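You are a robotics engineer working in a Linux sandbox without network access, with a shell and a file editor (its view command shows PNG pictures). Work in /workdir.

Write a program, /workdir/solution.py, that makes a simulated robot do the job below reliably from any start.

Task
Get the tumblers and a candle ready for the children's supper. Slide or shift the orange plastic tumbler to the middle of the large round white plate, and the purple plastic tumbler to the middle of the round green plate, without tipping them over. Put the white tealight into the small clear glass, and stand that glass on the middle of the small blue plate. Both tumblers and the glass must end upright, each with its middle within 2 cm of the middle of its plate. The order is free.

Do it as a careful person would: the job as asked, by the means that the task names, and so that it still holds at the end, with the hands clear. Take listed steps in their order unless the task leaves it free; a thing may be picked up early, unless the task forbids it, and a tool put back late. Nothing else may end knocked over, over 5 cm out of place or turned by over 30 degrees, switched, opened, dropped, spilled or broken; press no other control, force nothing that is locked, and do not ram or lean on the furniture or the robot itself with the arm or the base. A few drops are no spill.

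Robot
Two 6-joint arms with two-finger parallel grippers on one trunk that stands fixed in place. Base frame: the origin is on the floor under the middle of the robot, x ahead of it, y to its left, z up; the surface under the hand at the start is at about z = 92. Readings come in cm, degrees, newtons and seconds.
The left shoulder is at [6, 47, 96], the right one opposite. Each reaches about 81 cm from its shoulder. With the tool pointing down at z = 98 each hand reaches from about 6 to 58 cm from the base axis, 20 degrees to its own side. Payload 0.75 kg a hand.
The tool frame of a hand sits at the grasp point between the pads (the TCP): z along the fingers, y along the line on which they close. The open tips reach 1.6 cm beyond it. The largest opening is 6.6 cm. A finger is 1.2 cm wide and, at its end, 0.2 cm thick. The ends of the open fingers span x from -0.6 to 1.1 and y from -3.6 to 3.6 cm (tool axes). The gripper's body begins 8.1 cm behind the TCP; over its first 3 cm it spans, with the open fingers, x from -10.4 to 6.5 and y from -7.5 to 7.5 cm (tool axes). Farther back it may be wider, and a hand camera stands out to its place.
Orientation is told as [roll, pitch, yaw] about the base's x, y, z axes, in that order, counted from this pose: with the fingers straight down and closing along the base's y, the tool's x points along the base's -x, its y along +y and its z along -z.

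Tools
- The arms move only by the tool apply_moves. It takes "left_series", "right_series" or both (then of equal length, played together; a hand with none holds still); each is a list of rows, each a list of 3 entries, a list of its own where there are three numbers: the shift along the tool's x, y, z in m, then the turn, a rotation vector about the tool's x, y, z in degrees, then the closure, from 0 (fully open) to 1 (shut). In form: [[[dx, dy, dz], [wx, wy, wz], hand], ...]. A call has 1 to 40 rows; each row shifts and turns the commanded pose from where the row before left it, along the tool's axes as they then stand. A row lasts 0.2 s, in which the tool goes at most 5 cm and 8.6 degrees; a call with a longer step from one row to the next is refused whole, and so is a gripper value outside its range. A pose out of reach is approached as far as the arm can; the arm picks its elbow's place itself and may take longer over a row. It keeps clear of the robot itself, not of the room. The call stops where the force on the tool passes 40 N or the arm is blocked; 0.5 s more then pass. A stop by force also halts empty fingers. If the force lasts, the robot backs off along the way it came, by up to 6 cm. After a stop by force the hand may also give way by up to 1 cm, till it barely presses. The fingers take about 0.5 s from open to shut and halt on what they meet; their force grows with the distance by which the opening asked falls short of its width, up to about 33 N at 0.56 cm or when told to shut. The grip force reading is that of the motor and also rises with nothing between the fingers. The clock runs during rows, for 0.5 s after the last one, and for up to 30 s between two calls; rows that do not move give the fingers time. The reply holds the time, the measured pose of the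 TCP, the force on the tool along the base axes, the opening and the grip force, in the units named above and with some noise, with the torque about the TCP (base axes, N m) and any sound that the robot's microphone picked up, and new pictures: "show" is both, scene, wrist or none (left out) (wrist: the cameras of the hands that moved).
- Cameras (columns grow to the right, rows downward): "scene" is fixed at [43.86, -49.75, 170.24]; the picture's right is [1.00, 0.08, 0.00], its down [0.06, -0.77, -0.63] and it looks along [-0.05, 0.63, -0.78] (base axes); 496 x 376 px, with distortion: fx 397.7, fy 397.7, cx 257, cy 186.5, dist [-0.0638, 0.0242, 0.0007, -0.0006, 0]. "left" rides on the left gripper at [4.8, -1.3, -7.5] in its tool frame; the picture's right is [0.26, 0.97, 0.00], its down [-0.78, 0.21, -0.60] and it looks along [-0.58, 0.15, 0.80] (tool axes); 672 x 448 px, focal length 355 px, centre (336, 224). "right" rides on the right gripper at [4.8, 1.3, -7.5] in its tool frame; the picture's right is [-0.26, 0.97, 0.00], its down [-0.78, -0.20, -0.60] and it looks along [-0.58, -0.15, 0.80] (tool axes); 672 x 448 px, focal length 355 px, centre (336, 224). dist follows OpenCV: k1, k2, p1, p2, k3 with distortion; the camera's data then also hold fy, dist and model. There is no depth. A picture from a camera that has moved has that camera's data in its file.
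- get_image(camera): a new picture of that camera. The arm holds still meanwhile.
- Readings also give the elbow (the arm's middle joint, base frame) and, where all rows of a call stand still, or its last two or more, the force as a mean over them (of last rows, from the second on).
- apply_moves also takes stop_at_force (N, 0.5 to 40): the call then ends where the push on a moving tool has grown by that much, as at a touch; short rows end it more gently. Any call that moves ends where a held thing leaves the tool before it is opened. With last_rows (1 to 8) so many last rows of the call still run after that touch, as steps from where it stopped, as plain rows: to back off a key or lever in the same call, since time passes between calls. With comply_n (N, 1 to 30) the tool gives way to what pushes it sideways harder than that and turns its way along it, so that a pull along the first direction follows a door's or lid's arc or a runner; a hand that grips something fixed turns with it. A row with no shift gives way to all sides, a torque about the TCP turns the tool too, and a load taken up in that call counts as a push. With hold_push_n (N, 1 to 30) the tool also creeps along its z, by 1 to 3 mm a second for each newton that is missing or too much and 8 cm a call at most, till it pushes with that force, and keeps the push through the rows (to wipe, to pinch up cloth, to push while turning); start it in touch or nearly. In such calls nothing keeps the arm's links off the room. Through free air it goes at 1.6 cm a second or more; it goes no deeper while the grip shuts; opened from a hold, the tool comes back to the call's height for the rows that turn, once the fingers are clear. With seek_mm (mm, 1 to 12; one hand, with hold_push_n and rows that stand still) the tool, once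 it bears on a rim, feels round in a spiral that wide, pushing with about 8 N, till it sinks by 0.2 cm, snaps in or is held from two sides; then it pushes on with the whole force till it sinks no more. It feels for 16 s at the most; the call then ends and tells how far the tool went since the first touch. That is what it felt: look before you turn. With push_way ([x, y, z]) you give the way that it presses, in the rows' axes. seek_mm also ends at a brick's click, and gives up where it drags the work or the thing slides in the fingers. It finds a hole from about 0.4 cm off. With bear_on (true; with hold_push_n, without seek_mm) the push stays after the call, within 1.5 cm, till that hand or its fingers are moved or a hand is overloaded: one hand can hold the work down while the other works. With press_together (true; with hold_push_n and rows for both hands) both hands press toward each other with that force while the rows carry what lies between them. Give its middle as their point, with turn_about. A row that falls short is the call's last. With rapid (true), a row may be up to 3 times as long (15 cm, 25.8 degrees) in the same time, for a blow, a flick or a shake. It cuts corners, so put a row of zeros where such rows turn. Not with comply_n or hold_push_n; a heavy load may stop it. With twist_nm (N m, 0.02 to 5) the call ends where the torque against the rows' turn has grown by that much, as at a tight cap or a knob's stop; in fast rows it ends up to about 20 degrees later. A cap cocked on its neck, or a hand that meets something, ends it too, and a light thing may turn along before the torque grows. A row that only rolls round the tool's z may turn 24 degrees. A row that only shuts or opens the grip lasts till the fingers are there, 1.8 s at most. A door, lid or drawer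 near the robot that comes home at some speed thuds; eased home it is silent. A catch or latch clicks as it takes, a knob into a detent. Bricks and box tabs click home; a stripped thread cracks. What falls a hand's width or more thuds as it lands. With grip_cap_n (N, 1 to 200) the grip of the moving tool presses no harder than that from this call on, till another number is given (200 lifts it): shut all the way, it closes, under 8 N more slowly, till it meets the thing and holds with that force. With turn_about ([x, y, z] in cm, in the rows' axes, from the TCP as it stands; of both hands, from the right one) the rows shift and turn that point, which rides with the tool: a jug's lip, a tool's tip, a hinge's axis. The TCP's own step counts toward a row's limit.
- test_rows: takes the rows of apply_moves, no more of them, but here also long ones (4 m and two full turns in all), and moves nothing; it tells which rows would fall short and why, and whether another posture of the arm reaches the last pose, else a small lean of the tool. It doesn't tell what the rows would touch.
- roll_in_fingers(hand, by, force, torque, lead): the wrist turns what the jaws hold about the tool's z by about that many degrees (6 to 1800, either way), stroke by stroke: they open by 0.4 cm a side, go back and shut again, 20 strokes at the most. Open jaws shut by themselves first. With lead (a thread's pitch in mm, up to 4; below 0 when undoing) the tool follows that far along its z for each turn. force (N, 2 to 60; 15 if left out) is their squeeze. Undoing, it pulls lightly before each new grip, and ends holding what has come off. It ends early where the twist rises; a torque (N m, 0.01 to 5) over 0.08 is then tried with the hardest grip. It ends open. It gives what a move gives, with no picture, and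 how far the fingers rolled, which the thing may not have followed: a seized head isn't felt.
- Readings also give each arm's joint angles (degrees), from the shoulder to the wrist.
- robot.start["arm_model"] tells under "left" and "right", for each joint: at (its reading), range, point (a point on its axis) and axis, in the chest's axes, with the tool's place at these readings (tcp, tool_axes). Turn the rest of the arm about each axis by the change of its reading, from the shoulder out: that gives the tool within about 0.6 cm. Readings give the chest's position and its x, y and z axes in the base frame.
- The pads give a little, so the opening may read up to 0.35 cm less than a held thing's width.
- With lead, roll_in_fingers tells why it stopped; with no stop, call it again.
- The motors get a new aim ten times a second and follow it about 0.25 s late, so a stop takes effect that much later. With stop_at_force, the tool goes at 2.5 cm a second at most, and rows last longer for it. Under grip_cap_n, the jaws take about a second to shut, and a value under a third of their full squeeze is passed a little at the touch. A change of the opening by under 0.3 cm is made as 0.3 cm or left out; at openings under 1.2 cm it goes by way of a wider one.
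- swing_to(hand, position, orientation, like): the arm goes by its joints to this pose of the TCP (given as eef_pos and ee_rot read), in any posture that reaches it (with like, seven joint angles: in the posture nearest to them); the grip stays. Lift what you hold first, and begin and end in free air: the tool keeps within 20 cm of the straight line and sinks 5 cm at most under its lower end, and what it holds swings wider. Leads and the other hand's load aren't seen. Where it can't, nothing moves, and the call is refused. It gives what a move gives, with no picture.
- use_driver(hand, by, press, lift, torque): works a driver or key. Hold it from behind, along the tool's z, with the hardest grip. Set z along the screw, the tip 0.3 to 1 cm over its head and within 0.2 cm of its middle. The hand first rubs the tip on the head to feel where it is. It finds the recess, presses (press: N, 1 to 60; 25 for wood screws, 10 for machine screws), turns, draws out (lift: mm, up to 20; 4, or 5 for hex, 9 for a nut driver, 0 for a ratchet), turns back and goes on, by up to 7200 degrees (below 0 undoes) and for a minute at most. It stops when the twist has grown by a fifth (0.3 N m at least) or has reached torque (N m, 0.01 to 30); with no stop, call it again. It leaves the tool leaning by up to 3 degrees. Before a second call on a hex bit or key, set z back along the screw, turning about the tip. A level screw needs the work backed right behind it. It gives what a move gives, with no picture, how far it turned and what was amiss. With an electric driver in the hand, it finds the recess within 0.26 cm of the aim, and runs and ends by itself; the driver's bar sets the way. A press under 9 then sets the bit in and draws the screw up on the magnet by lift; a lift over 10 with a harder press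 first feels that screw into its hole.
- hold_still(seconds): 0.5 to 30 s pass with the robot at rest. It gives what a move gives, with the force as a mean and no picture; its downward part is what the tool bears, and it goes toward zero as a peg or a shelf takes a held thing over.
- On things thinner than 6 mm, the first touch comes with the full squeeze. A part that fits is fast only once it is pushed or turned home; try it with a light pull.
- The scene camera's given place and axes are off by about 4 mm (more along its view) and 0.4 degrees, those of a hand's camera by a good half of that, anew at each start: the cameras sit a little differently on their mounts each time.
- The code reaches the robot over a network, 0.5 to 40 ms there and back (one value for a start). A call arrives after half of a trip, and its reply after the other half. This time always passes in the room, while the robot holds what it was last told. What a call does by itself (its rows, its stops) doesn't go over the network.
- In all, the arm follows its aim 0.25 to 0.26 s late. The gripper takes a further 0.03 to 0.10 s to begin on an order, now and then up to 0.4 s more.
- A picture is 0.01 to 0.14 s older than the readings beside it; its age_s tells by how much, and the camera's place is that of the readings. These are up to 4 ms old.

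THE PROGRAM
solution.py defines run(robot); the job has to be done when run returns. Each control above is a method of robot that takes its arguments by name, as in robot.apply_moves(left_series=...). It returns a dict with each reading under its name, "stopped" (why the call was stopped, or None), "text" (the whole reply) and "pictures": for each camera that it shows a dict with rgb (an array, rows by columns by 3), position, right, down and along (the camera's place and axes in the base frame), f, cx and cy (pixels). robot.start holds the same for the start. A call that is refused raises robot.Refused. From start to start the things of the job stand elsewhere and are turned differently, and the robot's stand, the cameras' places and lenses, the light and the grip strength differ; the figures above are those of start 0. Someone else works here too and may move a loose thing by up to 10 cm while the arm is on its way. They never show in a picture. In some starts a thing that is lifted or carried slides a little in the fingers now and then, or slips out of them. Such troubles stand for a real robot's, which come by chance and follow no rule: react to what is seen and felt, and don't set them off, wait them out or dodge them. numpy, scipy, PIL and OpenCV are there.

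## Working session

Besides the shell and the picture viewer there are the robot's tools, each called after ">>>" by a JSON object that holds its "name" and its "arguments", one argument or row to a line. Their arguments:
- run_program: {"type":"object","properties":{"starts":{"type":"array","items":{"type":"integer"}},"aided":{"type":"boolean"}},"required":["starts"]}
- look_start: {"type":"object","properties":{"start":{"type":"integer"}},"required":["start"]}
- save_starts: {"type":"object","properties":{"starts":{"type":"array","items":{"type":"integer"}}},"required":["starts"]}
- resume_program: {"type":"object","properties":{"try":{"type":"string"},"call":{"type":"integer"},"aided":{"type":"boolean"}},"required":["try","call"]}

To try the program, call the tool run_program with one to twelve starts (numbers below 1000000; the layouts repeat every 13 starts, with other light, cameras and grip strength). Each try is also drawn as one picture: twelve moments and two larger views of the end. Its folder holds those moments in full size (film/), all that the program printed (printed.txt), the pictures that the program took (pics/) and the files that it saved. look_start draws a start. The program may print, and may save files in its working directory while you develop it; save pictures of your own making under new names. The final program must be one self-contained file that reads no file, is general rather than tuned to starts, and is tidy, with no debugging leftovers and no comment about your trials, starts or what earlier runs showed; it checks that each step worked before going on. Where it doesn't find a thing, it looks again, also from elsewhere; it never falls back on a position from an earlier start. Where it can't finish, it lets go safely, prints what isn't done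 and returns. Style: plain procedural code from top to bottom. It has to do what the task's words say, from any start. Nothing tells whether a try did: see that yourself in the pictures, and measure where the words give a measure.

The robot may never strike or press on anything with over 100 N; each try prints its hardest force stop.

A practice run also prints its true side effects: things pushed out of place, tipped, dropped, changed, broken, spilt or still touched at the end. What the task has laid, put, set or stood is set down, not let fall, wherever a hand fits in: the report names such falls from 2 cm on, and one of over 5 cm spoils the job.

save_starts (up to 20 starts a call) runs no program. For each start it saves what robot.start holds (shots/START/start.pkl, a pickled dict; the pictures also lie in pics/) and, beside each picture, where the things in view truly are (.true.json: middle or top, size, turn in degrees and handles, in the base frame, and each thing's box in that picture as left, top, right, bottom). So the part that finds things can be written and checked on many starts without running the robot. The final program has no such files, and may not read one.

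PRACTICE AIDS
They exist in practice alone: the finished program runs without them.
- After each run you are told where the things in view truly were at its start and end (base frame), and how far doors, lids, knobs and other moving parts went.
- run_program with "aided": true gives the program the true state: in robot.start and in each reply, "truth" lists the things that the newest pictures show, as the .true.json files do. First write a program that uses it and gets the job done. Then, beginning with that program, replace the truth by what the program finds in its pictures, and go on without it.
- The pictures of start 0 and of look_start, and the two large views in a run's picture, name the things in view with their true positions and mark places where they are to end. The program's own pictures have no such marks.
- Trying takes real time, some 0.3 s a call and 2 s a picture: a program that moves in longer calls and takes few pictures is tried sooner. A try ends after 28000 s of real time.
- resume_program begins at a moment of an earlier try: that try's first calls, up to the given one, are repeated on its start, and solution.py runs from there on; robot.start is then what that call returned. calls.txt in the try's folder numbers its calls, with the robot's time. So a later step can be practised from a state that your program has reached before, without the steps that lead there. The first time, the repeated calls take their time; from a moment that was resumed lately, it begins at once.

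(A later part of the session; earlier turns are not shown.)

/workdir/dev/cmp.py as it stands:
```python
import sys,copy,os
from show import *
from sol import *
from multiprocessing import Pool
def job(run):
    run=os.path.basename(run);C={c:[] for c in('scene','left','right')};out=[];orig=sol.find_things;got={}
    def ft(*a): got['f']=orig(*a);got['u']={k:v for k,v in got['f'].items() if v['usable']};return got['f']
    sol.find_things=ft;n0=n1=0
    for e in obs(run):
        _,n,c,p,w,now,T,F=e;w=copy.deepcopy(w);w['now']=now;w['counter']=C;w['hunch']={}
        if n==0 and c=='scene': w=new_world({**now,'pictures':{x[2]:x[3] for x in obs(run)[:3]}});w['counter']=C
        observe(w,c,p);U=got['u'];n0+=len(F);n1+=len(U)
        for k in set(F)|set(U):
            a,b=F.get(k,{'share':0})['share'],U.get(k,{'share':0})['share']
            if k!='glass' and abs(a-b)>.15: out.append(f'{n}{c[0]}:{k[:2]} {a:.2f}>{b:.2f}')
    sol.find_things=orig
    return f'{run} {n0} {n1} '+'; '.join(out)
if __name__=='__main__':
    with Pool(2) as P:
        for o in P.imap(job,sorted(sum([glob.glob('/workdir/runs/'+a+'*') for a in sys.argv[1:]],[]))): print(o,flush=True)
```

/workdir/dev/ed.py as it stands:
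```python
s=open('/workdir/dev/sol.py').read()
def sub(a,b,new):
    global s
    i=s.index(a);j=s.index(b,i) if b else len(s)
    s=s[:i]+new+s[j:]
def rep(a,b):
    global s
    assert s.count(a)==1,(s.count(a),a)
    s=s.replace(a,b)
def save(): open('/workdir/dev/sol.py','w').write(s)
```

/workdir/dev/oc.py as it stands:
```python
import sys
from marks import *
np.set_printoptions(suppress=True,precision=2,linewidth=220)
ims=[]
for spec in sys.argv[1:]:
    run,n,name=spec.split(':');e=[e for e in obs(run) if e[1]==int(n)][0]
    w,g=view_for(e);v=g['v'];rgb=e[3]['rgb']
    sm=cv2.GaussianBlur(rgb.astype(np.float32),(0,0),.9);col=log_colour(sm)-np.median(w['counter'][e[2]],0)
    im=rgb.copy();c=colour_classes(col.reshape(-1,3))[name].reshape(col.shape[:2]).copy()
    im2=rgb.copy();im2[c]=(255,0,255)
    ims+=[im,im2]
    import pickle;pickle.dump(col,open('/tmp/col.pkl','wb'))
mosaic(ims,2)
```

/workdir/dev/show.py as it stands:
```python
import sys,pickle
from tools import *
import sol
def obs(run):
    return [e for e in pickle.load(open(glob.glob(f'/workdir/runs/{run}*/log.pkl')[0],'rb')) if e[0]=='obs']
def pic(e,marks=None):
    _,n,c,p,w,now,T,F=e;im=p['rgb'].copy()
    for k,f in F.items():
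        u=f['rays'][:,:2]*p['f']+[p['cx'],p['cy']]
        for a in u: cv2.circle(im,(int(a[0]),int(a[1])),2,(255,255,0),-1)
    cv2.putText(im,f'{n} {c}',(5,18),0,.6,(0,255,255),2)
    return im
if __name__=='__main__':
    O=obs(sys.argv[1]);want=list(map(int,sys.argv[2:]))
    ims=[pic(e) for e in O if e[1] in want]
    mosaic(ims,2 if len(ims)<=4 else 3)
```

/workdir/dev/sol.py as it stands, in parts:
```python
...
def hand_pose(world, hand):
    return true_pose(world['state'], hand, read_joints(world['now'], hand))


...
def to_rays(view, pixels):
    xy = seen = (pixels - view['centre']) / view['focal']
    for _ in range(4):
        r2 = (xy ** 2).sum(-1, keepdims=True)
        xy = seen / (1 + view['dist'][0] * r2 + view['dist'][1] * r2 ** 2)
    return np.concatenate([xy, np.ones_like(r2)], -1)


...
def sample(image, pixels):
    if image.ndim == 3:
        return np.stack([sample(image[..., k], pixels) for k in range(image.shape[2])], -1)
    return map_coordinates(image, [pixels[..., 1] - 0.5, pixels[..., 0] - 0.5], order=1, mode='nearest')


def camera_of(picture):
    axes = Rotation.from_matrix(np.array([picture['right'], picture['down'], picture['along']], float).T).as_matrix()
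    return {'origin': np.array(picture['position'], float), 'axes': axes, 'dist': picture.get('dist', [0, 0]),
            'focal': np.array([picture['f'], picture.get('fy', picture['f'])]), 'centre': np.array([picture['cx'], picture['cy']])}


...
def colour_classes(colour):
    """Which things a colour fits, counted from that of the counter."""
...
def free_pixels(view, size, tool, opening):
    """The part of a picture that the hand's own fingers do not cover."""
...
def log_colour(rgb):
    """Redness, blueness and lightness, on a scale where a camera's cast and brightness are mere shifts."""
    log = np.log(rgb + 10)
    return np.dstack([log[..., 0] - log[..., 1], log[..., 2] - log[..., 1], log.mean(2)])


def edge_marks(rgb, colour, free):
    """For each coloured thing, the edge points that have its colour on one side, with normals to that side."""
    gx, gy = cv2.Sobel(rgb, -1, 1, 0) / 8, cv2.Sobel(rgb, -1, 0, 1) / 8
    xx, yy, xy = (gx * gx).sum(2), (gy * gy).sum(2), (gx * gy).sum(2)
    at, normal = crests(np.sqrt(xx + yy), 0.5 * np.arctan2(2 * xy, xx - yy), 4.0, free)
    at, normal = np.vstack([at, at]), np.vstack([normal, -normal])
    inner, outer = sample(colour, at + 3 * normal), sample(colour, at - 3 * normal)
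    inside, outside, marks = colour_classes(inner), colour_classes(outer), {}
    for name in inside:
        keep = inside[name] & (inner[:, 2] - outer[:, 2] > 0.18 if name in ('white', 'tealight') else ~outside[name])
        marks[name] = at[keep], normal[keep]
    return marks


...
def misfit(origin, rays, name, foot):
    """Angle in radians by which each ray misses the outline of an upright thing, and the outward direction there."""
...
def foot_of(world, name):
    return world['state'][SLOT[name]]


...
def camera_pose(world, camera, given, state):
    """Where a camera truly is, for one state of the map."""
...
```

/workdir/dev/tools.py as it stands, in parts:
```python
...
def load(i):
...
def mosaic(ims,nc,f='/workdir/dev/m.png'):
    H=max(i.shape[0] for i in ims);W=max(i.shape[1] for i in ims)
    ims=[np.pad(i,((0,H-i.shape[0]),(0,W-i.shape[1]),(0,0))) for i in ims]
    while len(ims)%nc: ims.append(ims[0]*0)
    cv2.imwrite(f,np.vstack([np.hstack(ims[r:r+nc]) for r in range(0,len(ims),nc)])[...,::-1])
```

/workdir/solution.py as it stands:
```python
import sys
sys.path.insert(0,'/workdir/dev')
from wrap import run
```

View /workdir/dev/m.png

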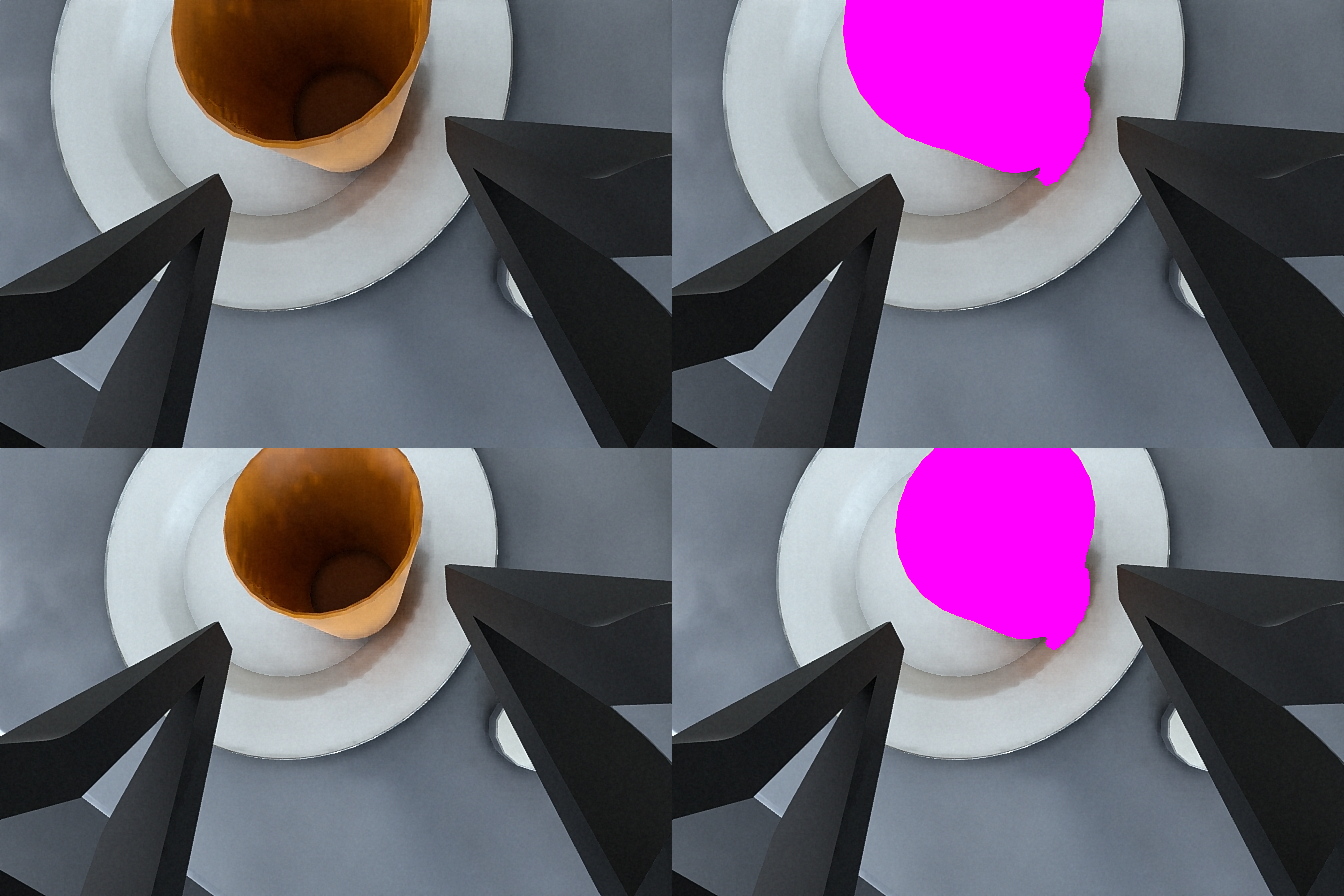

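```bash
cd /workdir/dev; python oc.py 016_start14:8:orange; python - <<'E'
import pickle,numpy as np
np.set_printoptions(suppress=True,precision=2,linewidth=220)
c=pickle.load(open('/tmp/col.pkl','rb'))
for y in (100,130,150):
    print(y,[(x,c[y,x].round(2).tolist()) for x in range(372,424,5)])
print([ (y,c[y,330].round(2).tolist()) for y in range(120,180,6)])
E
cat > oc2.py <<'E'
import sys,os
from marks import *
from multiprocessing import Pool
def job(run):
    out={}
    for e in obs(os.path.basename(run)):
        _,n,c,p,w,now,T,F=e;w=dict(w);w['now']=now
        if 'counter' not in w or not w['counter'][c]: continue
        given=camera_of(p);o,a=camera_pose(w,c,given,w['state']);view={**given,'origin':o,'axes':a}
        free=free_pixels(view,p['rgb'].shape[:2],hand_pose(w,c) if c!='scene' else None,now.get(c+'_opening'))
        col=log_colour(cv2.GaussianBlur(p['rgb'].astype(np.float32),(0,0),.9))-np.median(w['counter'][c],0)
        for k in ('orange','purple'):
            if k not in F or F[k]['share']<.35: continue
            px=np.argwhere(free[::2,::2])[:,::-1]*2+.5;rays=to_rays(view,px)@a.T;m=misfit(o,rays,k,foot_of(w,k))[0]*p['f']
            for tag,sel in (('in',(m<-3)&(m>-6)),('out',(m>3)&(m<6))):
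                v=sample(col,px[sel]);out.setdefault((k,tag,c=='scene'),[]).append(v)
    return {k:np.vstack(v) for k,v in out.items()}
if __name__=='__main__':
    R=sorted(glob.glob('/workdir/runs/016*')+glob.glob('/workdir/runs/014*'))
    with Pool(2) as P: O=P.map(job,R)
    pickle.dump(O,open('/tmp/oc2.pkl','wb'))
    for r,o in zip(R,O):
        for k in sorted(o):
            v=o[k];s=v[:,0]-v[:,1] if k[0]=='orange' else v[:,0]+v[:,1]
            if not k[2]: print(r[-11:],k,np.percentile(s,[1,3,10,50,90,97,99]).round(2))
E
python oc2.py
```

```text
100 [(372, [0.7599999904632568, -0.699999988079071, -1.340000033378601]), (377, [0.75, -0.8899999856948853, -1.4199999570846558]), (382, [0.5, -0.7599999904632568, -0.1899999976158142]), (387, [0.5699999928474426, -1.4900000095367432, -0.4000000059604645]), (392, [0.49000000953674316, -0.8100000023841858, -0.18000000715255737]), (397, [0.3400000035762787, -0.38999998569488525, 0.1899999976158142]), (402, [0.30000001192092896, -0.33000001311302185, 0.23999999463558197]), (407, [0.3100000023841858, -0.2800000011920929, -0.41999998688697815]), (412, [0.28999999165534973, -0.23999999463558197, -0.44999998807907104]), (417, [0.25, -0.20999999344348907, -0.3499999940395355]), (422, [0.18000000715255737, -0.1599999964237213, -0.20999999344348907])]
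130 [(372, [0.3700000047683716, -0.5, 0.20999999344348907]), (377, [0.3499999940395355, -0.49000000953674316, 0.23000000417232513]), (382, [0.3499999940395355, -0.4699999988079071, 0.23999999463558197]), (387, [0.33000001311302185, -0.4300000071525574, 0.25999999046325684]), (392, [0.3100000023841858, -0.3499999940395355, 0.23999999463558197]), (397, [0.4300000071525574, -0.4399999976158142, -0.7099999785423279]), (402, [0.38999998569488525, -0.33000001311302185, -0.5899999737739563]), (407, [0.36000001430511475, -0.3100000023841858, -0.49000000953674316]), (412, [0.30000001192092896, -0.27000001072883606, -0.38999998569488525]), (417, [0.23999999463558197, -0.20000000298023224, -0.18000000715255737]), (422, [0.1599999964237213, -0.12999999523162842, 0.12999999523162842])]
150 [(372, [0.3400000035762787, -0.4399999976158142, 0.25]), (377, [0.3400000035762787, -0.41999998688697815, 0.2199999988079071]), (382, [0.33000001311302185, -0.3499999940395355, 0.15000000596046448]), (387, [0.4699999988079071, -0.46000000834465027, -0.75]), (392, [0.4300000071525574, -0.44999998807907104, -0.6200000047683716]), (397, [0.3799999952316284, -0.33000001311302185, -0.44999998807907104]), (402, [0.3199999928474426, -0.25999999046325684, -0.23999999463558197]), (407, [0.27000001072883606, -0.20999999344348907, -0.09000000357627869]), (412, [0.17000000178813934, -0.14000000059604645, 0.12999999523162842]), (417, [0.11999999731779099, -0.11999999731779099, 0.25999999046325684]), (422, [0.11999999731779099, -0.10999999940395355, 0.27000001072883606])]
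[(120, [0.6600000262260437, -0.699999988079071, -1.2999999523162842]), (126, [0.7300000190734863, -0.7599999904632568, -1.4199999570846558]), (132, [0.7699999809265137, -0.7799999713897705, -1.2400000095367432]), (138, [0.4300000071525574, -0.6000000238418579, 0.10000000149011612]), (144, [0.36000001430511475, -0.49000000953674316, 0.20999999344348907]), (150, [0.3400000035762787, -0.46000000834465027, 0.25999999046325684]), (156, [0.3400000035762787, -0.46000000834465027, 0.28999999165534973]), (162, [0.33000001311302185, -0.4300000071525574, 0.33000001311302185]), (168, [0.30000001192092896, -0.3400000035762787, 0.3199999928474426]), (174, [0.15000000596046448, -0.11999999731779099, 0.09000000357627869])]
016_start12 ('orange', 'in', False) [0.5  0.51 0.67 1.33 1.92 2.18 2.36]
016_start12 ('orange', 'out', False) [0.02 0.04 0.08 0.16 0.25 0.31 0.35]
016_start12 ('purple', 'in', False) [0.22 0.29 0.42 0.86 1.   1.07 1.19]
016_start12 ('purple', 'out', False) [-0.55 -0.54 -0.51 -0.34  0.    0.02  0.07]
016_start13 ('orange', 'in', False) [0.55 0.6  0.7  1.47 2.   2.22 2.36]
016_start13 ('orange', 'out', False) [0.07 0.08 0.09 0.13 0.22 0.43 0.56]
016_start13 ('purple', 'in', False) [0.18 0.35 0.46 0.75 0.94 1.03 1.06]
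016_start13 ('purple', 'out', False) [-0.53 -0.5  -0.44 -0.07 -0.    0.03  0.06]
016_start14 ('orange', 'in', False) [0.62 0.66 0.73 1.48 1.95 2.13 2.24]
016_start14 ('orange', 'out', False) [0.01 0.01 0.09 0.12 0.47 0.78 0.87]
016_start14 ('purple', 'in', False) [0.22 0.31 0.43 0.81 0.99 1.09 1.26]
016_start14 ('purple', 'out', False) [-0.56 -0.54 -0.51 -0.35 -0.    0.01  0.05]
016_start15 ('orange', 'in', False) [0.53 0.57 0.66 1.64 1.96 2.12 2.32]
016_start15 ('orange', 'out', False) [-0.    0.    0.01  0.14  0.25  0.37  0.4 ]
016_start15 ('purple', 'in', False) [0.12 0.23 0.42 0.79 0.95 1.06 1.11]
016_start15 ('purple', 'out', False) [-0.56 -0.54 -0.5  -0.22  0.02  0.07  0.13]
016_start16 ('orange', 'in', False) [0.48 0.65 0.75 1.45 1.88 2.14 2.26]
016_start16 ('orange', 'out', False) [0.01 0.02 0.08 0.12 0.31 0.72 0.89]
016_start16 ('purple', 'in', False) [0.15 0.31 0.42 0.85 1.03 1.11 1.18]
016_start16 ('purple', 'out', False) [-0.59 -0.57 -0.55 -0.36 -0.01  0.01  0.05]
/016_start5 ('orange', 'in', False) [0.55 0.59 0.68 1.59 1.97 2.14 2.33]
/016_start5 ('orange', 'out', False) [-0.02 -0.01  0.    0.13  0.27  0.38  0.42]
/016_start5 ('purple', 'in', False) [0.14 0.21 0.37 0.83 0.99 1.05 1.13]
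/016_start5 ('purple', 'out', False) [-0.56 -0.55 -0.53 -0.39 -0.03  0.08  0.25]
```

```bash
cd /workdir/dev; python - <<'E'
from ed import *
rep('''    inside, outside, marks = colour_classes(inner), colour_classes(outer), {}
    for name in inside:
        keep = inside[name] & (inner[:, 2] - outer[:, 2] > 0.18 if name in ('white', 'tealight') else ~outside[name])
''','''    inside, outside, lighter, marks = colour_classes(inner), colour_classes(outer), inner[:, 2] - outer[:, 2], {}
    # The orange tumbler tints the shade beside it, which is then told from its wall by being darker.
    outside['orange'] &= lighter < 0.45
    for name in inside:
        keep = inside[name] & (lighter > 0.18 if name in ('white', 'tealight') else ~outside[name])
''')
save()
E
time python cmp.py 016 014_start8 014_start9
```

```text
014_start8 104 103 0r:or 0.31>0.00; 9l:sp 0.00>0.28; 21r:or 0.39>0.58; 50r:or 0.28>0.00
014_start9 88 88 
016_start12 124 124 20s:pu 0.78>0.56
016_start13 130 130 70l:bl 0.28>0.00; 89l:bl 0.00>0.28
016_start14 127 127 8r:or 0.36>0.53; 14r:or 0.81>1.00; 16r:or 0.50>0.69; 18r:or 0.44>0.61
016_start15 109 109 
016_start16 123 122 100r:te 0.56>0.00
016_start5 115 114 80l:bl 0.28>0.00
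real	1m3.498s
user	2m4.859s
sys	0m0.969s
```

```bash
cd /workdir; cp dev/sol.py solution.py; python -c "import ast;ast.parse(open('solution.py').read())"; python -m pyflakes solution.py 2>&1 | head
```

```text
python3.13: No module named pyflakes
```

>>> {"name": "run_program", "arguments": {
  "starts": [20,21,22,23,24,25]
}}

```text
start 20: the program ran to its end; ended at 177 s after 102 calls; force stops 0; side effects: none; picture: runs/017_start20/film.png
truly, at the start (base frame, cm): orange beaker middle [42.0, -1.6, 96.8], turned -90.0 degrees; plate5 top [42.0, 2.9, 92.5], turned -90.0 degrees; purple beaker middle [42.0, -37.8, 96.8], turned -90.0 degrees; tealight middle [29.3, -15.3, 92.7], turned -72.0 degrees; juice glass middle [43.9, -23.5, 96.0], turned 3.0 degrees; side plate4 top [57.7, -20.3, 92.5], turned 178.0 degrees; gas hob front left knob middle [35.5, 36.5, 94.0], turned to 0.0 degrees (shut 0.0, open 160.0); green plate middle [42.0, -41.1, 93.1], turned -90.0 degrees; side plate middle [57.7, -20.3, 93.1], turned 178.0 degrees; gas hob back right knob middle [58.8, 36.5, 94.0], turned to 0.0 degrees (shut 0.0, open 160.0); dinner plate middle [42.0, 2.9, 93.1], turned -90.0 degrees
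truly, at the end (base frame, cm): orange beaker middle [41.9, 3.3, 96.8], turned -90.0 degrees; purple beaker middle [42.2, -41.0, 96.8], turned -90.0 degrees; dirty plate top [42.0, -41.1, 92.5], turned -90.0 degrees; juice glass middle [58.0, -20.2, 96.5], turned -1.0 degrees; side plate4 top [57.7, -20.3, 92.5], turned 178.0 degrees; gas hob front left knob middle [35.5, 36.5, 94.0], turned to 0.0 degrees (shut 0.0, open 160.0); green plate middle [42.0, -41.1, 93.1], turned -90.0 degrees; gas hob back right knob middle [58.8, 36.5, 94.0], turned to 0.0 degrees (shut 0.0, open 160.0); room thermostat middle [28.6, -83.2, 96.8], turned -152.0 degrees; black filling valve middle [44.0, -83.4, 97.0], turned to 0.0 degrees (shut 0.0, open 90.0)
truly, parts that move: gas hob front left knob turns from 0 (shut) to 160 (open) degrees: 0 at the start, 0 to 0 on the way, 0 at the end; gas hob back right knob turns from 0 (shut) to 160 (open) degrees: 0 at the start, 0 to 0 on the way, 0 at the end; gas hob front right knob turns from 0 (shut) to 160 (open) degrees: 0 at the start, 0 to 0 on the way, 0 at the end; black filling valve turns from 0 (shut) to 90 (open) degrees: 0 at the start, 0 to 0 on the way, 0 at the end; gas hob back left knob turns from 0 (shut) to 160 (open) degrees: 0 at the start, 0 to 0 on the way, 0 at the end

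start 21: the program ran to its end; ended at 873 s after 466 calls; force stops 0; side effects: none; picture: runs/017_start21/film.png
truly, at the start (base frame, cm): orange beaker middle [38.7, -2.5, 96.8], turned -90.0 degrees; purple beaker middle [38.7, -38.7, 96.8], turned -90.0 degrees; dirty plate top [38.7, -42.0, 92.5], turned -90.0 degrees; tealight middle [27.3, -22.4, 92.7], turned -137.0 degrees; juice glass middle [39.4, -24.9, 96.0], turned -71.0 degrees; side plate4 top [55.6, -21.7, 92.5], turned -92.0 degrees; green plate middle [38.7, -42.0, 93.1], turned -90.0 degrees; gas hob front left knob middle [35.5, 26.5, 94.0], turned to 0.0 degrees (shut 0.0, open 160.0); gas hob back left knob middle [47.2, 26.5, 94.0], turned to 0.0 degrees (shut 0.0, open 160.0); side plate middle [55.6, -21.7, 93.1], turned -92.0 degrees
truly, at the end (base frame, cm): orange beaker middle [38.7, 2.3, 96.8], turned -95.0 degrees; plate5 top [38.7, 2.0, 92.5], turned -90.0 degrees; purple beaker middle [39.1, -42.1, 96.8], turned -94.0 degrees; dirty plate top [38.7, -42.0, 92.5], turned -90.0 degrees; tealight middle [30.0, -19.0, 92.7], turned -135.0 degrees; juice glass middle [55.9, -21.7, 96.5], turned -72.0 degrees; side plate4 top [55.6, -21.7, 92.5], turned -92.0 degrees; green plate middle [38.7, -42.0, 93.1], turned -90.0 degrees; gas hob front left knob middle [35.5, 26.5, 94.0], turned to 0.0 degrees (shut 0.0, open 160.0); gas hob back left knob middle [47.2, 26.5, 94.0], turned to 0.0 degrees (shut 0.0, open 160.0)
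truly, parts that move: gas hob front left knob turns from 0 (shut) to 160 (open) degrees: 0 at the start, 0 to 0 on the way, 0 at the end; gas hob back left knob turns from 0 (shut) to 160 (open) degrees: 0 at the start, 0 to 0 on the way, 0 at the end; oven temperature dial turns from 0 (shut) to 250 (open) degrees: 0 at the start, 0 to 0 on the way, 0 at the end; oven mode dial turns from 0 (shut) to 240 (open) degrees: 0 at the start, 0 to 0 on the way, 0 at the end; right middle socket switch turns from -7 (shut) to 7 (open) degrees: -7 at the start, -7 to -7 on the way, -7 at the end; left middle socket switch turns from -7 (shut) to 7 (open) degrees: -7 at the start, -7 to -7 on the way, -7 at the end; washer dryer wall switch turns from -7 (shut) to 7 (open) degrees: 7 at the start, 7 to 7 on the way, 7 at the end
Not done: the tealight was not seen in its place.

start 22: the program ran to its end; ended at 159 s after 97 calls; force stops 0; side effects: none; picture: runs/017_start22/film.png
truly, at the start (base frame, cm): orange beaker middle [42.0, -0.7, 96.8], turned -90.0 degrees; plate5 top [42.0, 3.8, 92.5], turned -90.0 degrees; purple beaker middle [42.0, -36.9, 96.8], turned -90.0 degrees; dirty plate top [42.0, -40.2, 92.5], turned -90.0 degrees; tealight middle [34.6, -15.9, 92.7], turned 125.0 degrees; juice glass middle [39.3, -24.0, 96.0], turned -35.0 degrees; side plate4 top [57.4, -18.5, 92.5], turned -4.0 degrees; gas hob front left knob middle [35.5, 41.5, 94.0], turned to 0.0 degrees (shut 0.0, open 160.0); green plate middle [42.0, -40.2, 93.1], turned -90.0 degrees; gas hob back left knob middle [47.2, 41.5, 94.0], turned to 0.0 degrees (shut 0.0, open 160.0); gas hob back right knob middle [58.8, 41.5, 94.0], turned to 0.0 degrees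 (shut 0.0, open 160.0); room thermostat middle [28.6, -78.2, 96.8], turned -152.0 degrees; side plate middle [57.4, -18.5, 93.1], turned -4.0 degrees; black filling valve middle [44.0, -78.4, 97.0], turned to 0.0 degrees (shut 0.0, open 90.0)
truly, at the end (base frame, cm): orange beaker middle [42.1, 4.3, 96.8], turned -90.0 degrees; plate5 top [42.0, 3.8, 92.5], turned -90.0 degrees; purple beaker middle [42.1, -40.4, 96.8], turned -90.0 degrees; dirty plate top [42.0, -40.2, 92.5], turned -90.0 degrees; juice glass middle [57.8, -18.7, 96.5], turned -31.0 degrees; side plate4 top [57.4, -18.5, 92.5], turned -4.0 degrees; gas hob front left knob middle [35.5, 41.5, 94.0], turned to 0.0 degrees (shut 0.0, open 160.0); green plate middle [42.0, -40.2, 93.1], turned -90.0 degrees; gas hob back left knob middle [47.2, 41.5, 94.0], turned to 0.0 degrees (shut 0.0, open 160.0); gas hob back right knob middle [58.8, 41.5, 94.0], turned to 0.0 degrees (shut 0.0, open 160.0)
truly, parts that move: gas hob front left knob turns from 0 (shut) to 160 (open) degrees: 0 at the start, 0 to 0 on the way, 0 at the end; gas hob back left knob turns from 0 (shut) to 160 (open) degrees: 0 at the start, 0 to 0 on the way, 0 at the end; gas hob back right knob turns from 0 (shut) to 160 (open) degrees: 0 at the start, 0 to 0 on the way, 0 at the end; black filling valve turns from 0 (shut) to 90 (open) degrees: 0 at the start, 0 to 0 on the way, 0 at the end; washing machine program dial turns from 0 (shut) to 315 (open) degrees: 0 at the start, 0 to 0 on the way, 0 at the end; washing machine soap drawer slides from 0 (shut) to 180 (open) mm: 0 at the start, 0 to 0 on the way, 0 at the end; washer dryer wall switch turns from -7 (shut) to 7 (open) degrees: 7 at the start, 7 to 7 on the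 way, 7 at the end; left boiler end socket switch turns from -7 (shut) to 7 (open) degrees: -7 at the start, -7 to -7 on the way, -7 at the end

start 23: the program ran to its end; ended at 175 s after 97 calls; force stops 0; side effects: none; picture: runs/017_start23/film.png
truly, at the start (base frame, cm): orange beaker middle [42.0, 7.9, 96.8], turned -90.0 degrees; plate5 top [42.0, 12.4, 92.5], turned -90.0 degrees; purple beaker middle [42.0, -28.3, 96.8], turned -90.0 degrees; dirty plate top [42.0, -31.6, 92.5], turned -90.0 degrees; tealight middle [33.2, -10.5, 92.7], turned -37.0 degrees; juice glass middle [42.5, -15.8, 96.0], turned 156.0 degrees; side plate4 top [67.8, -5.8, 92.5], turned 171.0 degrees; gas hob front left knob middle [35.5, 46.5, 94.0], turned to 0.0 degrees (shut 0.0, open 160.0); gas hob back left knob middle [47.2, 46.5, 94.0], turned to 0.0 degrees (shut 0.0, open 160.0); green plate middle [42.0, -31.6, 93.1], turned -90.0 degrees; gas hob back right knob middle [58.8, 46.5, 94.0], turned to 0.0 degrees (shut 0.0, open 160.0); oven temperature dial middle [21.8, 54.0, 81.2], turned to 0.0 degrees (shut 0.0, open 250.0); washing machine start button middle [27.1, -17.1, 76.7], slid to -0.0 (shut 0.0, open 0.2); dinner plate middle [42.0, 12.4, 93.1], turned -90.0 degrees
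truly, at the end (base frame, cm): orange beaker middle [42.2, 12.6, 96.8], turned -91.0 degrees; plate5 top [42.0, 12.4, 92.5], turned -90.0 degrees; purple beaker middle [42.3, -31.6, 96.8], turned -91.0 degrees; dirty plate top [42.0, -31.6, 92.5], turned -90.0 degrees; juice glass middle [67.4, -6.3, 96.5], turned 156.0 degrees; side plate4 top [67.8, -5.8, 92.5], turned 171.0 degrees; gas hob front left knob middle [35.5, 46.5, 94.0], turned to 0.0 degrees (shut 0.0, open 160.0); gas hob back left knob middle [47.2, 46.5, 94.0], turned to 0.0 degrees (shut 0.0, open 160.0); thermostat minus button middle [29.5, -70.7, 95.2], slid to -0.0 (shut 0.0, open 0.2); room thermostat middle [28.6, -73.2, 96.8], turned -152.0 degrees; thermostat plus button middle [26.0, -72.6, 95.2], slid to -0.0 (shut 0.0, open 0.2); green plate middle [42.0, -31.6, 93.1], turned -90.0 degrees; gas hob back right knob middle [58.8, 46.5, 94.0], turned to 0.0 degrees (shut 0.0, open 160.0); oven temperature dial middle [21.8, 54.0, 81.2], turned to 0.0 degrees (shut 0.0, open 250.0); dinner plate middle [42.0, 12.4, 93.1], turned -90.0 degrees
truly, parts that move: gas hob front left knob turns from 0 (shut) to 160 (open) degrees: 0 at the start, 0 to 0 on the way, 0 at the end; gas hob back left knob turns from 0 (shut) to 160 (open) degrees: 0 at the start, 0 to 0 on the way, 0 at the end; gas hob back right knob turns from 0 (shut) to 160 (open) degrees: 0 at the start, 0 to 0 on the way, 0 at the end; oven temperature dial turns from 0 (shut) to 250 (open) degrees: 0 at the start, 0 to 0 on the way, 0 at the end; washing machine start button slides from 0 (shut) to 2 (open) mm: -0 at the start, -0 to -0 on the way, -0 at the end; washing machine program dial turns from 0 (shut) to 315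 (open) degrees: 0 at the start, 0 to 0 on the way, 0 at the end; washing machine soap drawer slides from 0 (shut) to 180 (open) mm: 0 at the start, 0 to 0 on the way, 0 at the end; left boiler end socket switch turns from -7 (shut) to 7 (open) degrees: -7 at the start, -7 to -7 on the way, -7 at the end

start 24: the program ran to its end; ended at 195 s after 111 calls; force stops 0; side effects: none; picture: runs/017_start24/film.png
truly, at the start (base frame, cm): orange beaker middle [47.0, 1.7, 96.8], turned -90.0 degrees; plate5 top [47.0, 6.2, 92.5], turned -90.0 degrees; purple beaker middle [47.0, -34.5, 96.8], turned -90.0 degrees; dirty plate top [47.0, -37.8, 92.5], turned -90.0 degrees; tealight middle [34.4, -15.2, 92.7], turned 13.0 degrees; juice glass middle [41.3, -17.5, 96.0], turned -91.0 degrees; side plate4 top [61.0, -15.8, 92.5], turned -90.0 degrees; gas hob front left knob middle [40.5, 41.5, 94.0], turned to 0.0 degrees (shut 0.0, open 160.0); green plate middle [47.0, -37.8, 93.1], turned -90.0 degrees; gas hob back left knob middle [52.2, 41.5, 94.0], turned to 0.0 degrees (shut 0.0, open 160.0); side plate middle [61.0, -15.8, 93.1], turned -90.0 degrees; gas hob back right knob middle [63.8, 41.5, 94.0], turned to 0.0 degrees (shut 0.0, open 160.0)
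truly, at the end (base frame, cm): orange beaker middle [47.1, 5.9, 96.8], turned -90.0 degrees; plate5 top [47.0, 6.2, 92.5], turned -90.0 degrees; purple beaker middle [47.3, -38.0, 96.8], turned -90.0 degrees; dirty plate top [47.0, -37.8, 92.5], turned -90.0 degrees; juice glass middle [61.4, -16.0, 96.5], turned -85.0 degrees; side plate4 top [61.0, -15.8, 92.5], turned -90.0 degrees; green plate middle [47.0, -37.8, 93.1], turned -90.0 degrees; room thermostat middle [33.6, -78.2, 96.8], turned -152.0 degrees; black filling valve middle [49.0, -78.4, 97.0], turned to 0.0 degrees (shut 0.0, open 90.0)
truly, parts that move: gas hob front left knob turns from 0 (shut) to 160 (open) degrees: 0 at the start, 0 to 0 on the way, 0 at the end; gas hob back left knob turns from 0 (shut) to 160 (open) degrees: 0 at the start, 0 to 0 on the way, 0 at the end; gas hob back right knob turns from 0 (shut) to 160 (open) degrees: 0 at the start, 0 to 0 on the way, 0 at the end; black filling valve turns from 0 (shut) to 90 (open) degrees: 0 at the start, 0 to 0 on the way, 0 at the end

start 25: the program ran to its end; ended at 169 s after 98 calls; force stops 0; side effects: none; picture: runs/017_start25/film.png
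truly, at the start (base frame, cm): orange beaker middle [41.9, 2.5, 96.8], turned -90.0 degrees; plate5 top [41.9, 7.0, 92.5], turned -90.0 degrees; purple beaker middle [41.9, -33.7, 96.8], turned -90.0 degrees; tealight middle [33.9, -8.8, 92.7], turned 25.0 degrees; juice glass middle [32.3, -16.5, 96.0], turned -177.0 degrees; side plate4 top [66.5, -17.2, 92.5], turned -163.0 degrees; green plate middle [41.9, -37.0, 93.1], turned -90.0 degrees; gas hob front left knob middle [40.5, 31.5, 94.0], turned to 0.0 degrees (shut 0.0, open 160.0); gas hob back right knob middle [63.8, 31.5, 94.0], turned to 0.0 degrees (shut 0.0, open 160.0)
truly, at the end (base frame, cm): orange beaker middle [42.1, 7.1, 96.8], turned -91.0 degrees; plate5 top [41.9, 6.9, 92.5], turned -90.0 degrees; purple beaker middle [42.2, -37.3, 96.8], turned -90.0 degrees; dirty plate top [41.9, -37.0, 92.5], turned -90.0 degrees; juice glass middle [66.8, -17.3, 96.5], turned -176.0 degrees; side plate4 top [66.5, -17.2, 92.5], turned -163.0 degrees; gas hob front left knob middle [40.5, 31.5, 94.0], turned to 0.0 degrees (shut 0.0, open 160.0); green plate middle [41.9, -37.0, 93.1], turned -90.0 degrees; gas hob back right knob middle [63.8, 31.5, 94.0], turned to 0.0 degrees (shut 0.0, open 160.0); oven mode dial middle [26.8, 72.0, 81.2], turned to 0.0 degrees (shut 0.0, open 240.0)
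truly, parts that move: gas hob front left knob turns from 0 (shut) to 160 (open) degrees: 0 at the start, 0 to 0 on the way, 0 at the end; gas hob back right knob turns from 0 (shut) to 160 (open) degrees: 0 at the start, 0 to 0 on the way, 0 at the end; oven mode dial turns from 0 (shut) to 240 (open) degrees: 0 at the start, 0 to 0 on the way, 0 at the end; gas hob front right knob turns from 0 (shut) to 160 (open) degrees: 0 at the start, 0 to 0 on the way, 0 at the end; gas hob back left knob turns from 0 (shut) to 160 (open) degrees: 0 at the start, 0 to 0 on the way, 0 at the end; oven temperature dial turns from 0 (shut) to 250 (open) degrees: 0 at the start, 0 to 0 on the way, 0 at the end; left middle socket switch turns from -7 (shut) to 7 (open) degrees: -7 at the start, -7 to -7 on the way, -7 at the end; right middle socket switch turns from -7 (shut) to 7 (open) degrees: -7 at the start, -7 to -7 on the way, -7 at the end
```

View /workdir/runs/017_start21/film.png

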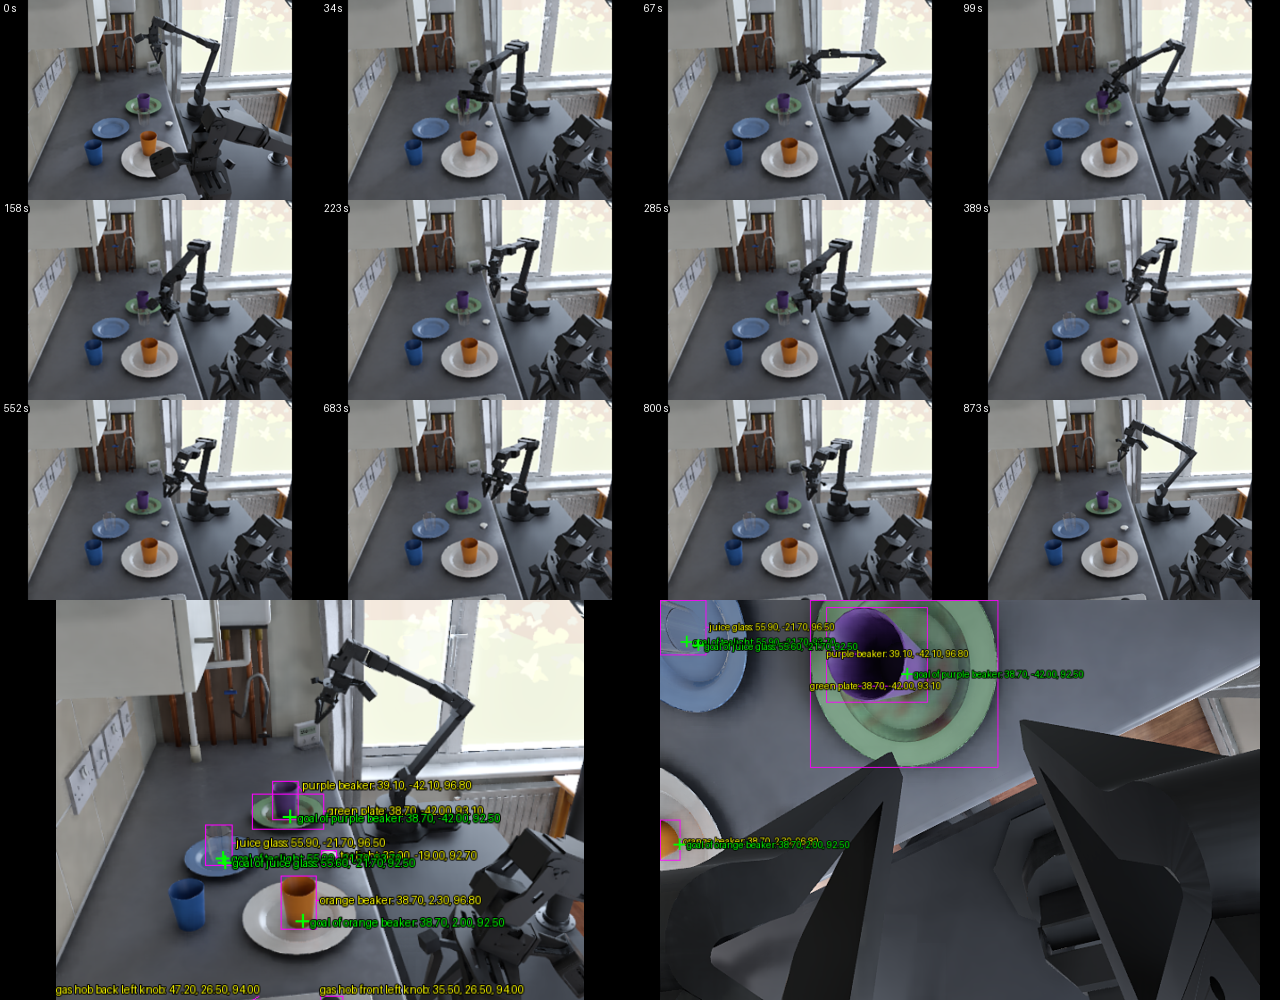

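```bash
cd /workdir/runs/017_start21; ls; ls pics | head -20; ls pics | wc -l; sed -n 40,110p calls.txt | cut -c1-170
```

```text
calls.txt
film
film.png
pics
printed.txt
solution.py
000_left.json
000_left.png
000_right.json
000_right.png
000_scene.json
000_scene.png
003_scene.json
003_scene.png
005_right.json
005_right.png
008_right.json
008_right.png
010_scene.json
010_scene.png
013_left.json
013_left.png
018_right.json
018_right.png
020_right.json
020_right.png
332
40 73.0 s apply_moves
41 75.0 s apply_moves
42 75.7 s apply_moves
43 77.1 s apply_moves
44 78.0 s apply_moves
45 79.0 s apply_moves
46 79.9 s apply_moves
47 80.6 s apply_moves
48 82.0 s apply_moves
49 82.9 s apply_moves
50 83.8 s apply_moves
51 84.8 s apply_moves
52 85.5 s apply_moves
53 87.8 s apply_moves
54 88.7 s apply_moves
55 90.5 s apply_moves
56 91.2 s apply_moves
57 92.6 s apply_moves
58 93.3 s apply_moves
59 93.6 s get_image
60 95.5 s apply_moves
61 97.3 s apply_moves
62 99.2 s apply_moves
63 101.2 s apply_moves
64 101.9 s apply_moves
65 112.8 s apply_moves
66 114.2 s apply_moves
67 114.9 s apply_moves
68 117.8 s apply_moves
69 118.5 s apply_moves
70 121.0 s apply_moves
71 121.7 s apply_moves
72 123.2 s apply_moves
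73 123.9 s apply_moves
74 125.6 s apply_moves
75 129.9 s apply_moves
76 131.5 s apply_moves
77 133.0 s apply_moves
78 133.8 s apply_moves
79 139.1 s apply_moves
80 140.2 s apply_moves
81 141.0 s apply_moves
82 143.5 s apply_moves
83 144.3 s apply_moves
84 146.7 s apply_moves
85 147.4 s apply_moves
86 148.9 s apply_moves
87 149.7 s apply_moves
88 150.9 s apply_moves
89 151.7 s apply_moves
90 153.4 s apply_moves
91 157.9 s apply_moves
92 159.1 s apply_moves
93 160.6 s apply_moves
94 161.3 s apply_moves
95 168.3 s apply_moves
96 169.4 s apply_moves
97 170.1 s apply_moves
98 172.5 s apply_moves
99 173.2 s apply_moves
100 175.8 s apply_moves
101 176.5 s apply_moves
102 178.0 s apply_moves
103 178.7 s apply_moves
104 180.1 s apply_moves
105 184.6 s apply_moves
106 186.6 s apply_moves
107 188.1 s apply_moves
108 188.8 s apply_moves
109 195.6 s apply_moves
110 196.7 s apply_moves
```

```bash
cd /workdir/dev; cat > pics.py <<'E'
import sys
from tools import *
run=sorted(glob.glob('/workdir/runs/'+sys.argv[1]+'*'))[0];a,b=map(int,sys.argv[2:4]);ims=[]
for f in sorted(glob.glob(run+'/pics/*.png')):
    n=int(f.split('/')[-1].split('_')[0])
    if a<=n<=b:
        im=cv2.resize(cv2.imread(f)[...,::-1].copy(),(672,448));cv2.putText(im,f.split('/')[-1],(5,25),0,.9,(0,255,255),2);ims.append(im)
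mosaic(ims,3 if len(ims)<=9 else 4)
E
rm -f m.png; python pics.py 017_start21 64 89; grep -n "def mosaic" -A12 tools.py
```

```text
49:def mosaic(ims,nc,f='/workdir/dev/m.png'):
50-    H=max(i.shape[0] for i in ims);W=max(i.shape[1] for i in ims)
51-    ims=[np.pad(i,((0,H-i.shape[0]),(0,W-i.shape[1]),(0,0))) for i in ims]
52-    while len(ims)%nc: ims.append(ims[0]*0)
53-    cv2.imwrite(f,np.vstack([np.hstack(ims[r:r+nc]) for r in range(0,len(ims),nc)])[...,::-1])
```

View /workdir/dev/m.png

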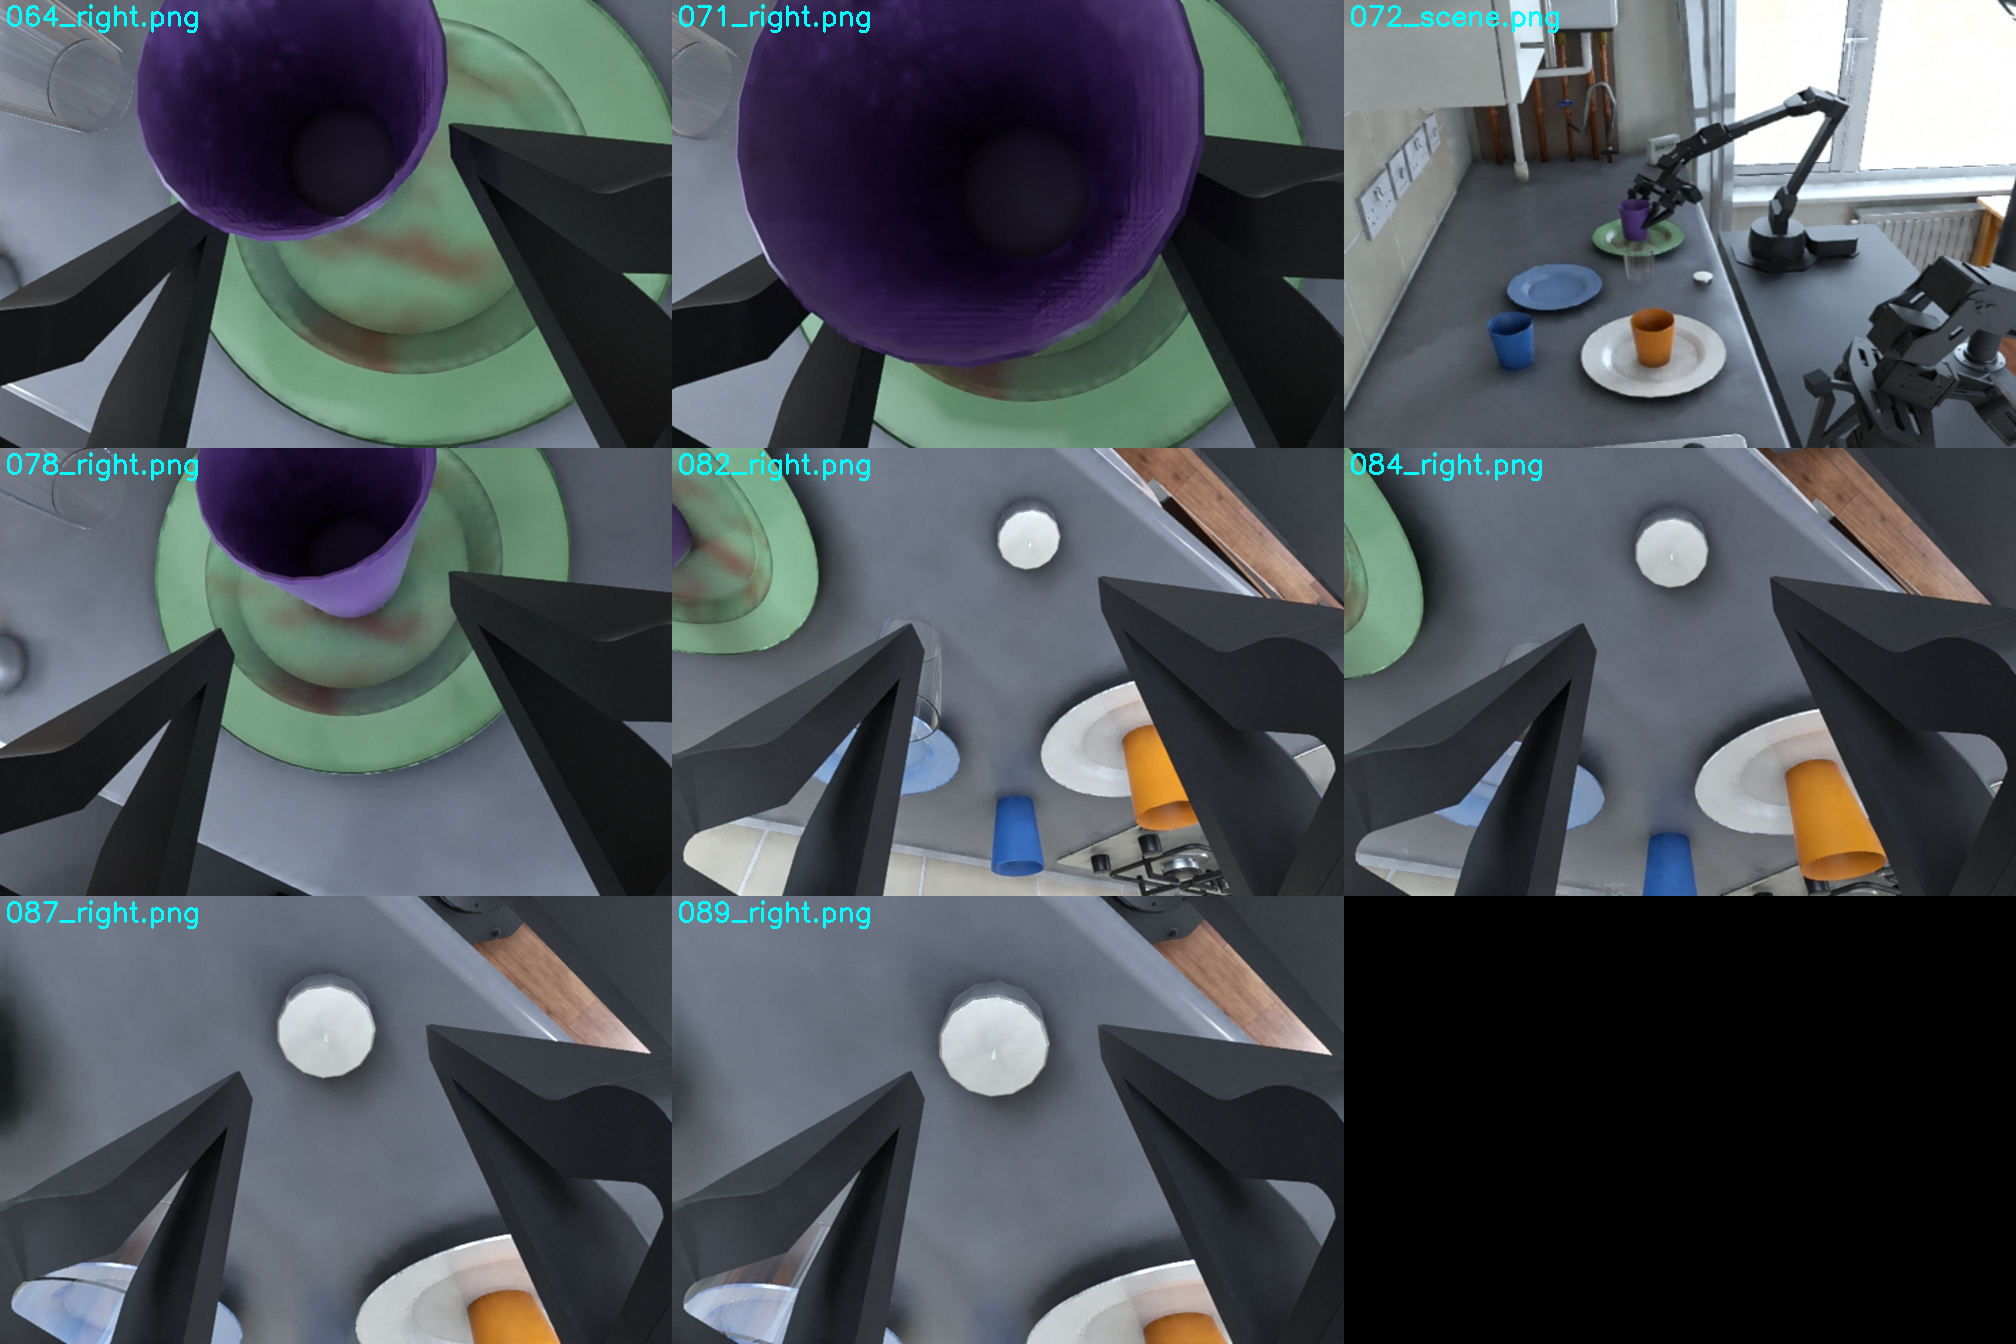

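```bash
cd /workdir/dev; rm -f m.png; python pics.py 017_start21 90 118; python - <<'E'
import cv2
im=cv2.imread('/workdir/dev/m.png');cv2.imwrite('/workdir/dev/m.png',cv2.resize(im,None,fx=.6,fy=.6,interpolation=cv2.INTER_AREA))
E
cat ../runs/017_start21/pics/089_right.json; ls ../runs/017_start21/film; cat ../runs/017_start21/printed.txt
```

```text
{"position": [22.62, -24.79, 104.59], "right": [-0.5467, 0.8371, 0.0204], "down": [0.6713, 0.4237, 0.6081], "along": [0.5004, 0.3461, -0.7936], "f": 354.8, "cx": 336.0, "cy": 224.0, "age_s": 0.038}00_0s.png
01_34s.png
02_67s.png
03_99s.png
04_158s.png
05_223s.png
06_285s.png
07_389s.png
08_552s.png
09_683s.png
10_800s.png
11_873s.png
Not done: the tealight was not seen in its place.
```

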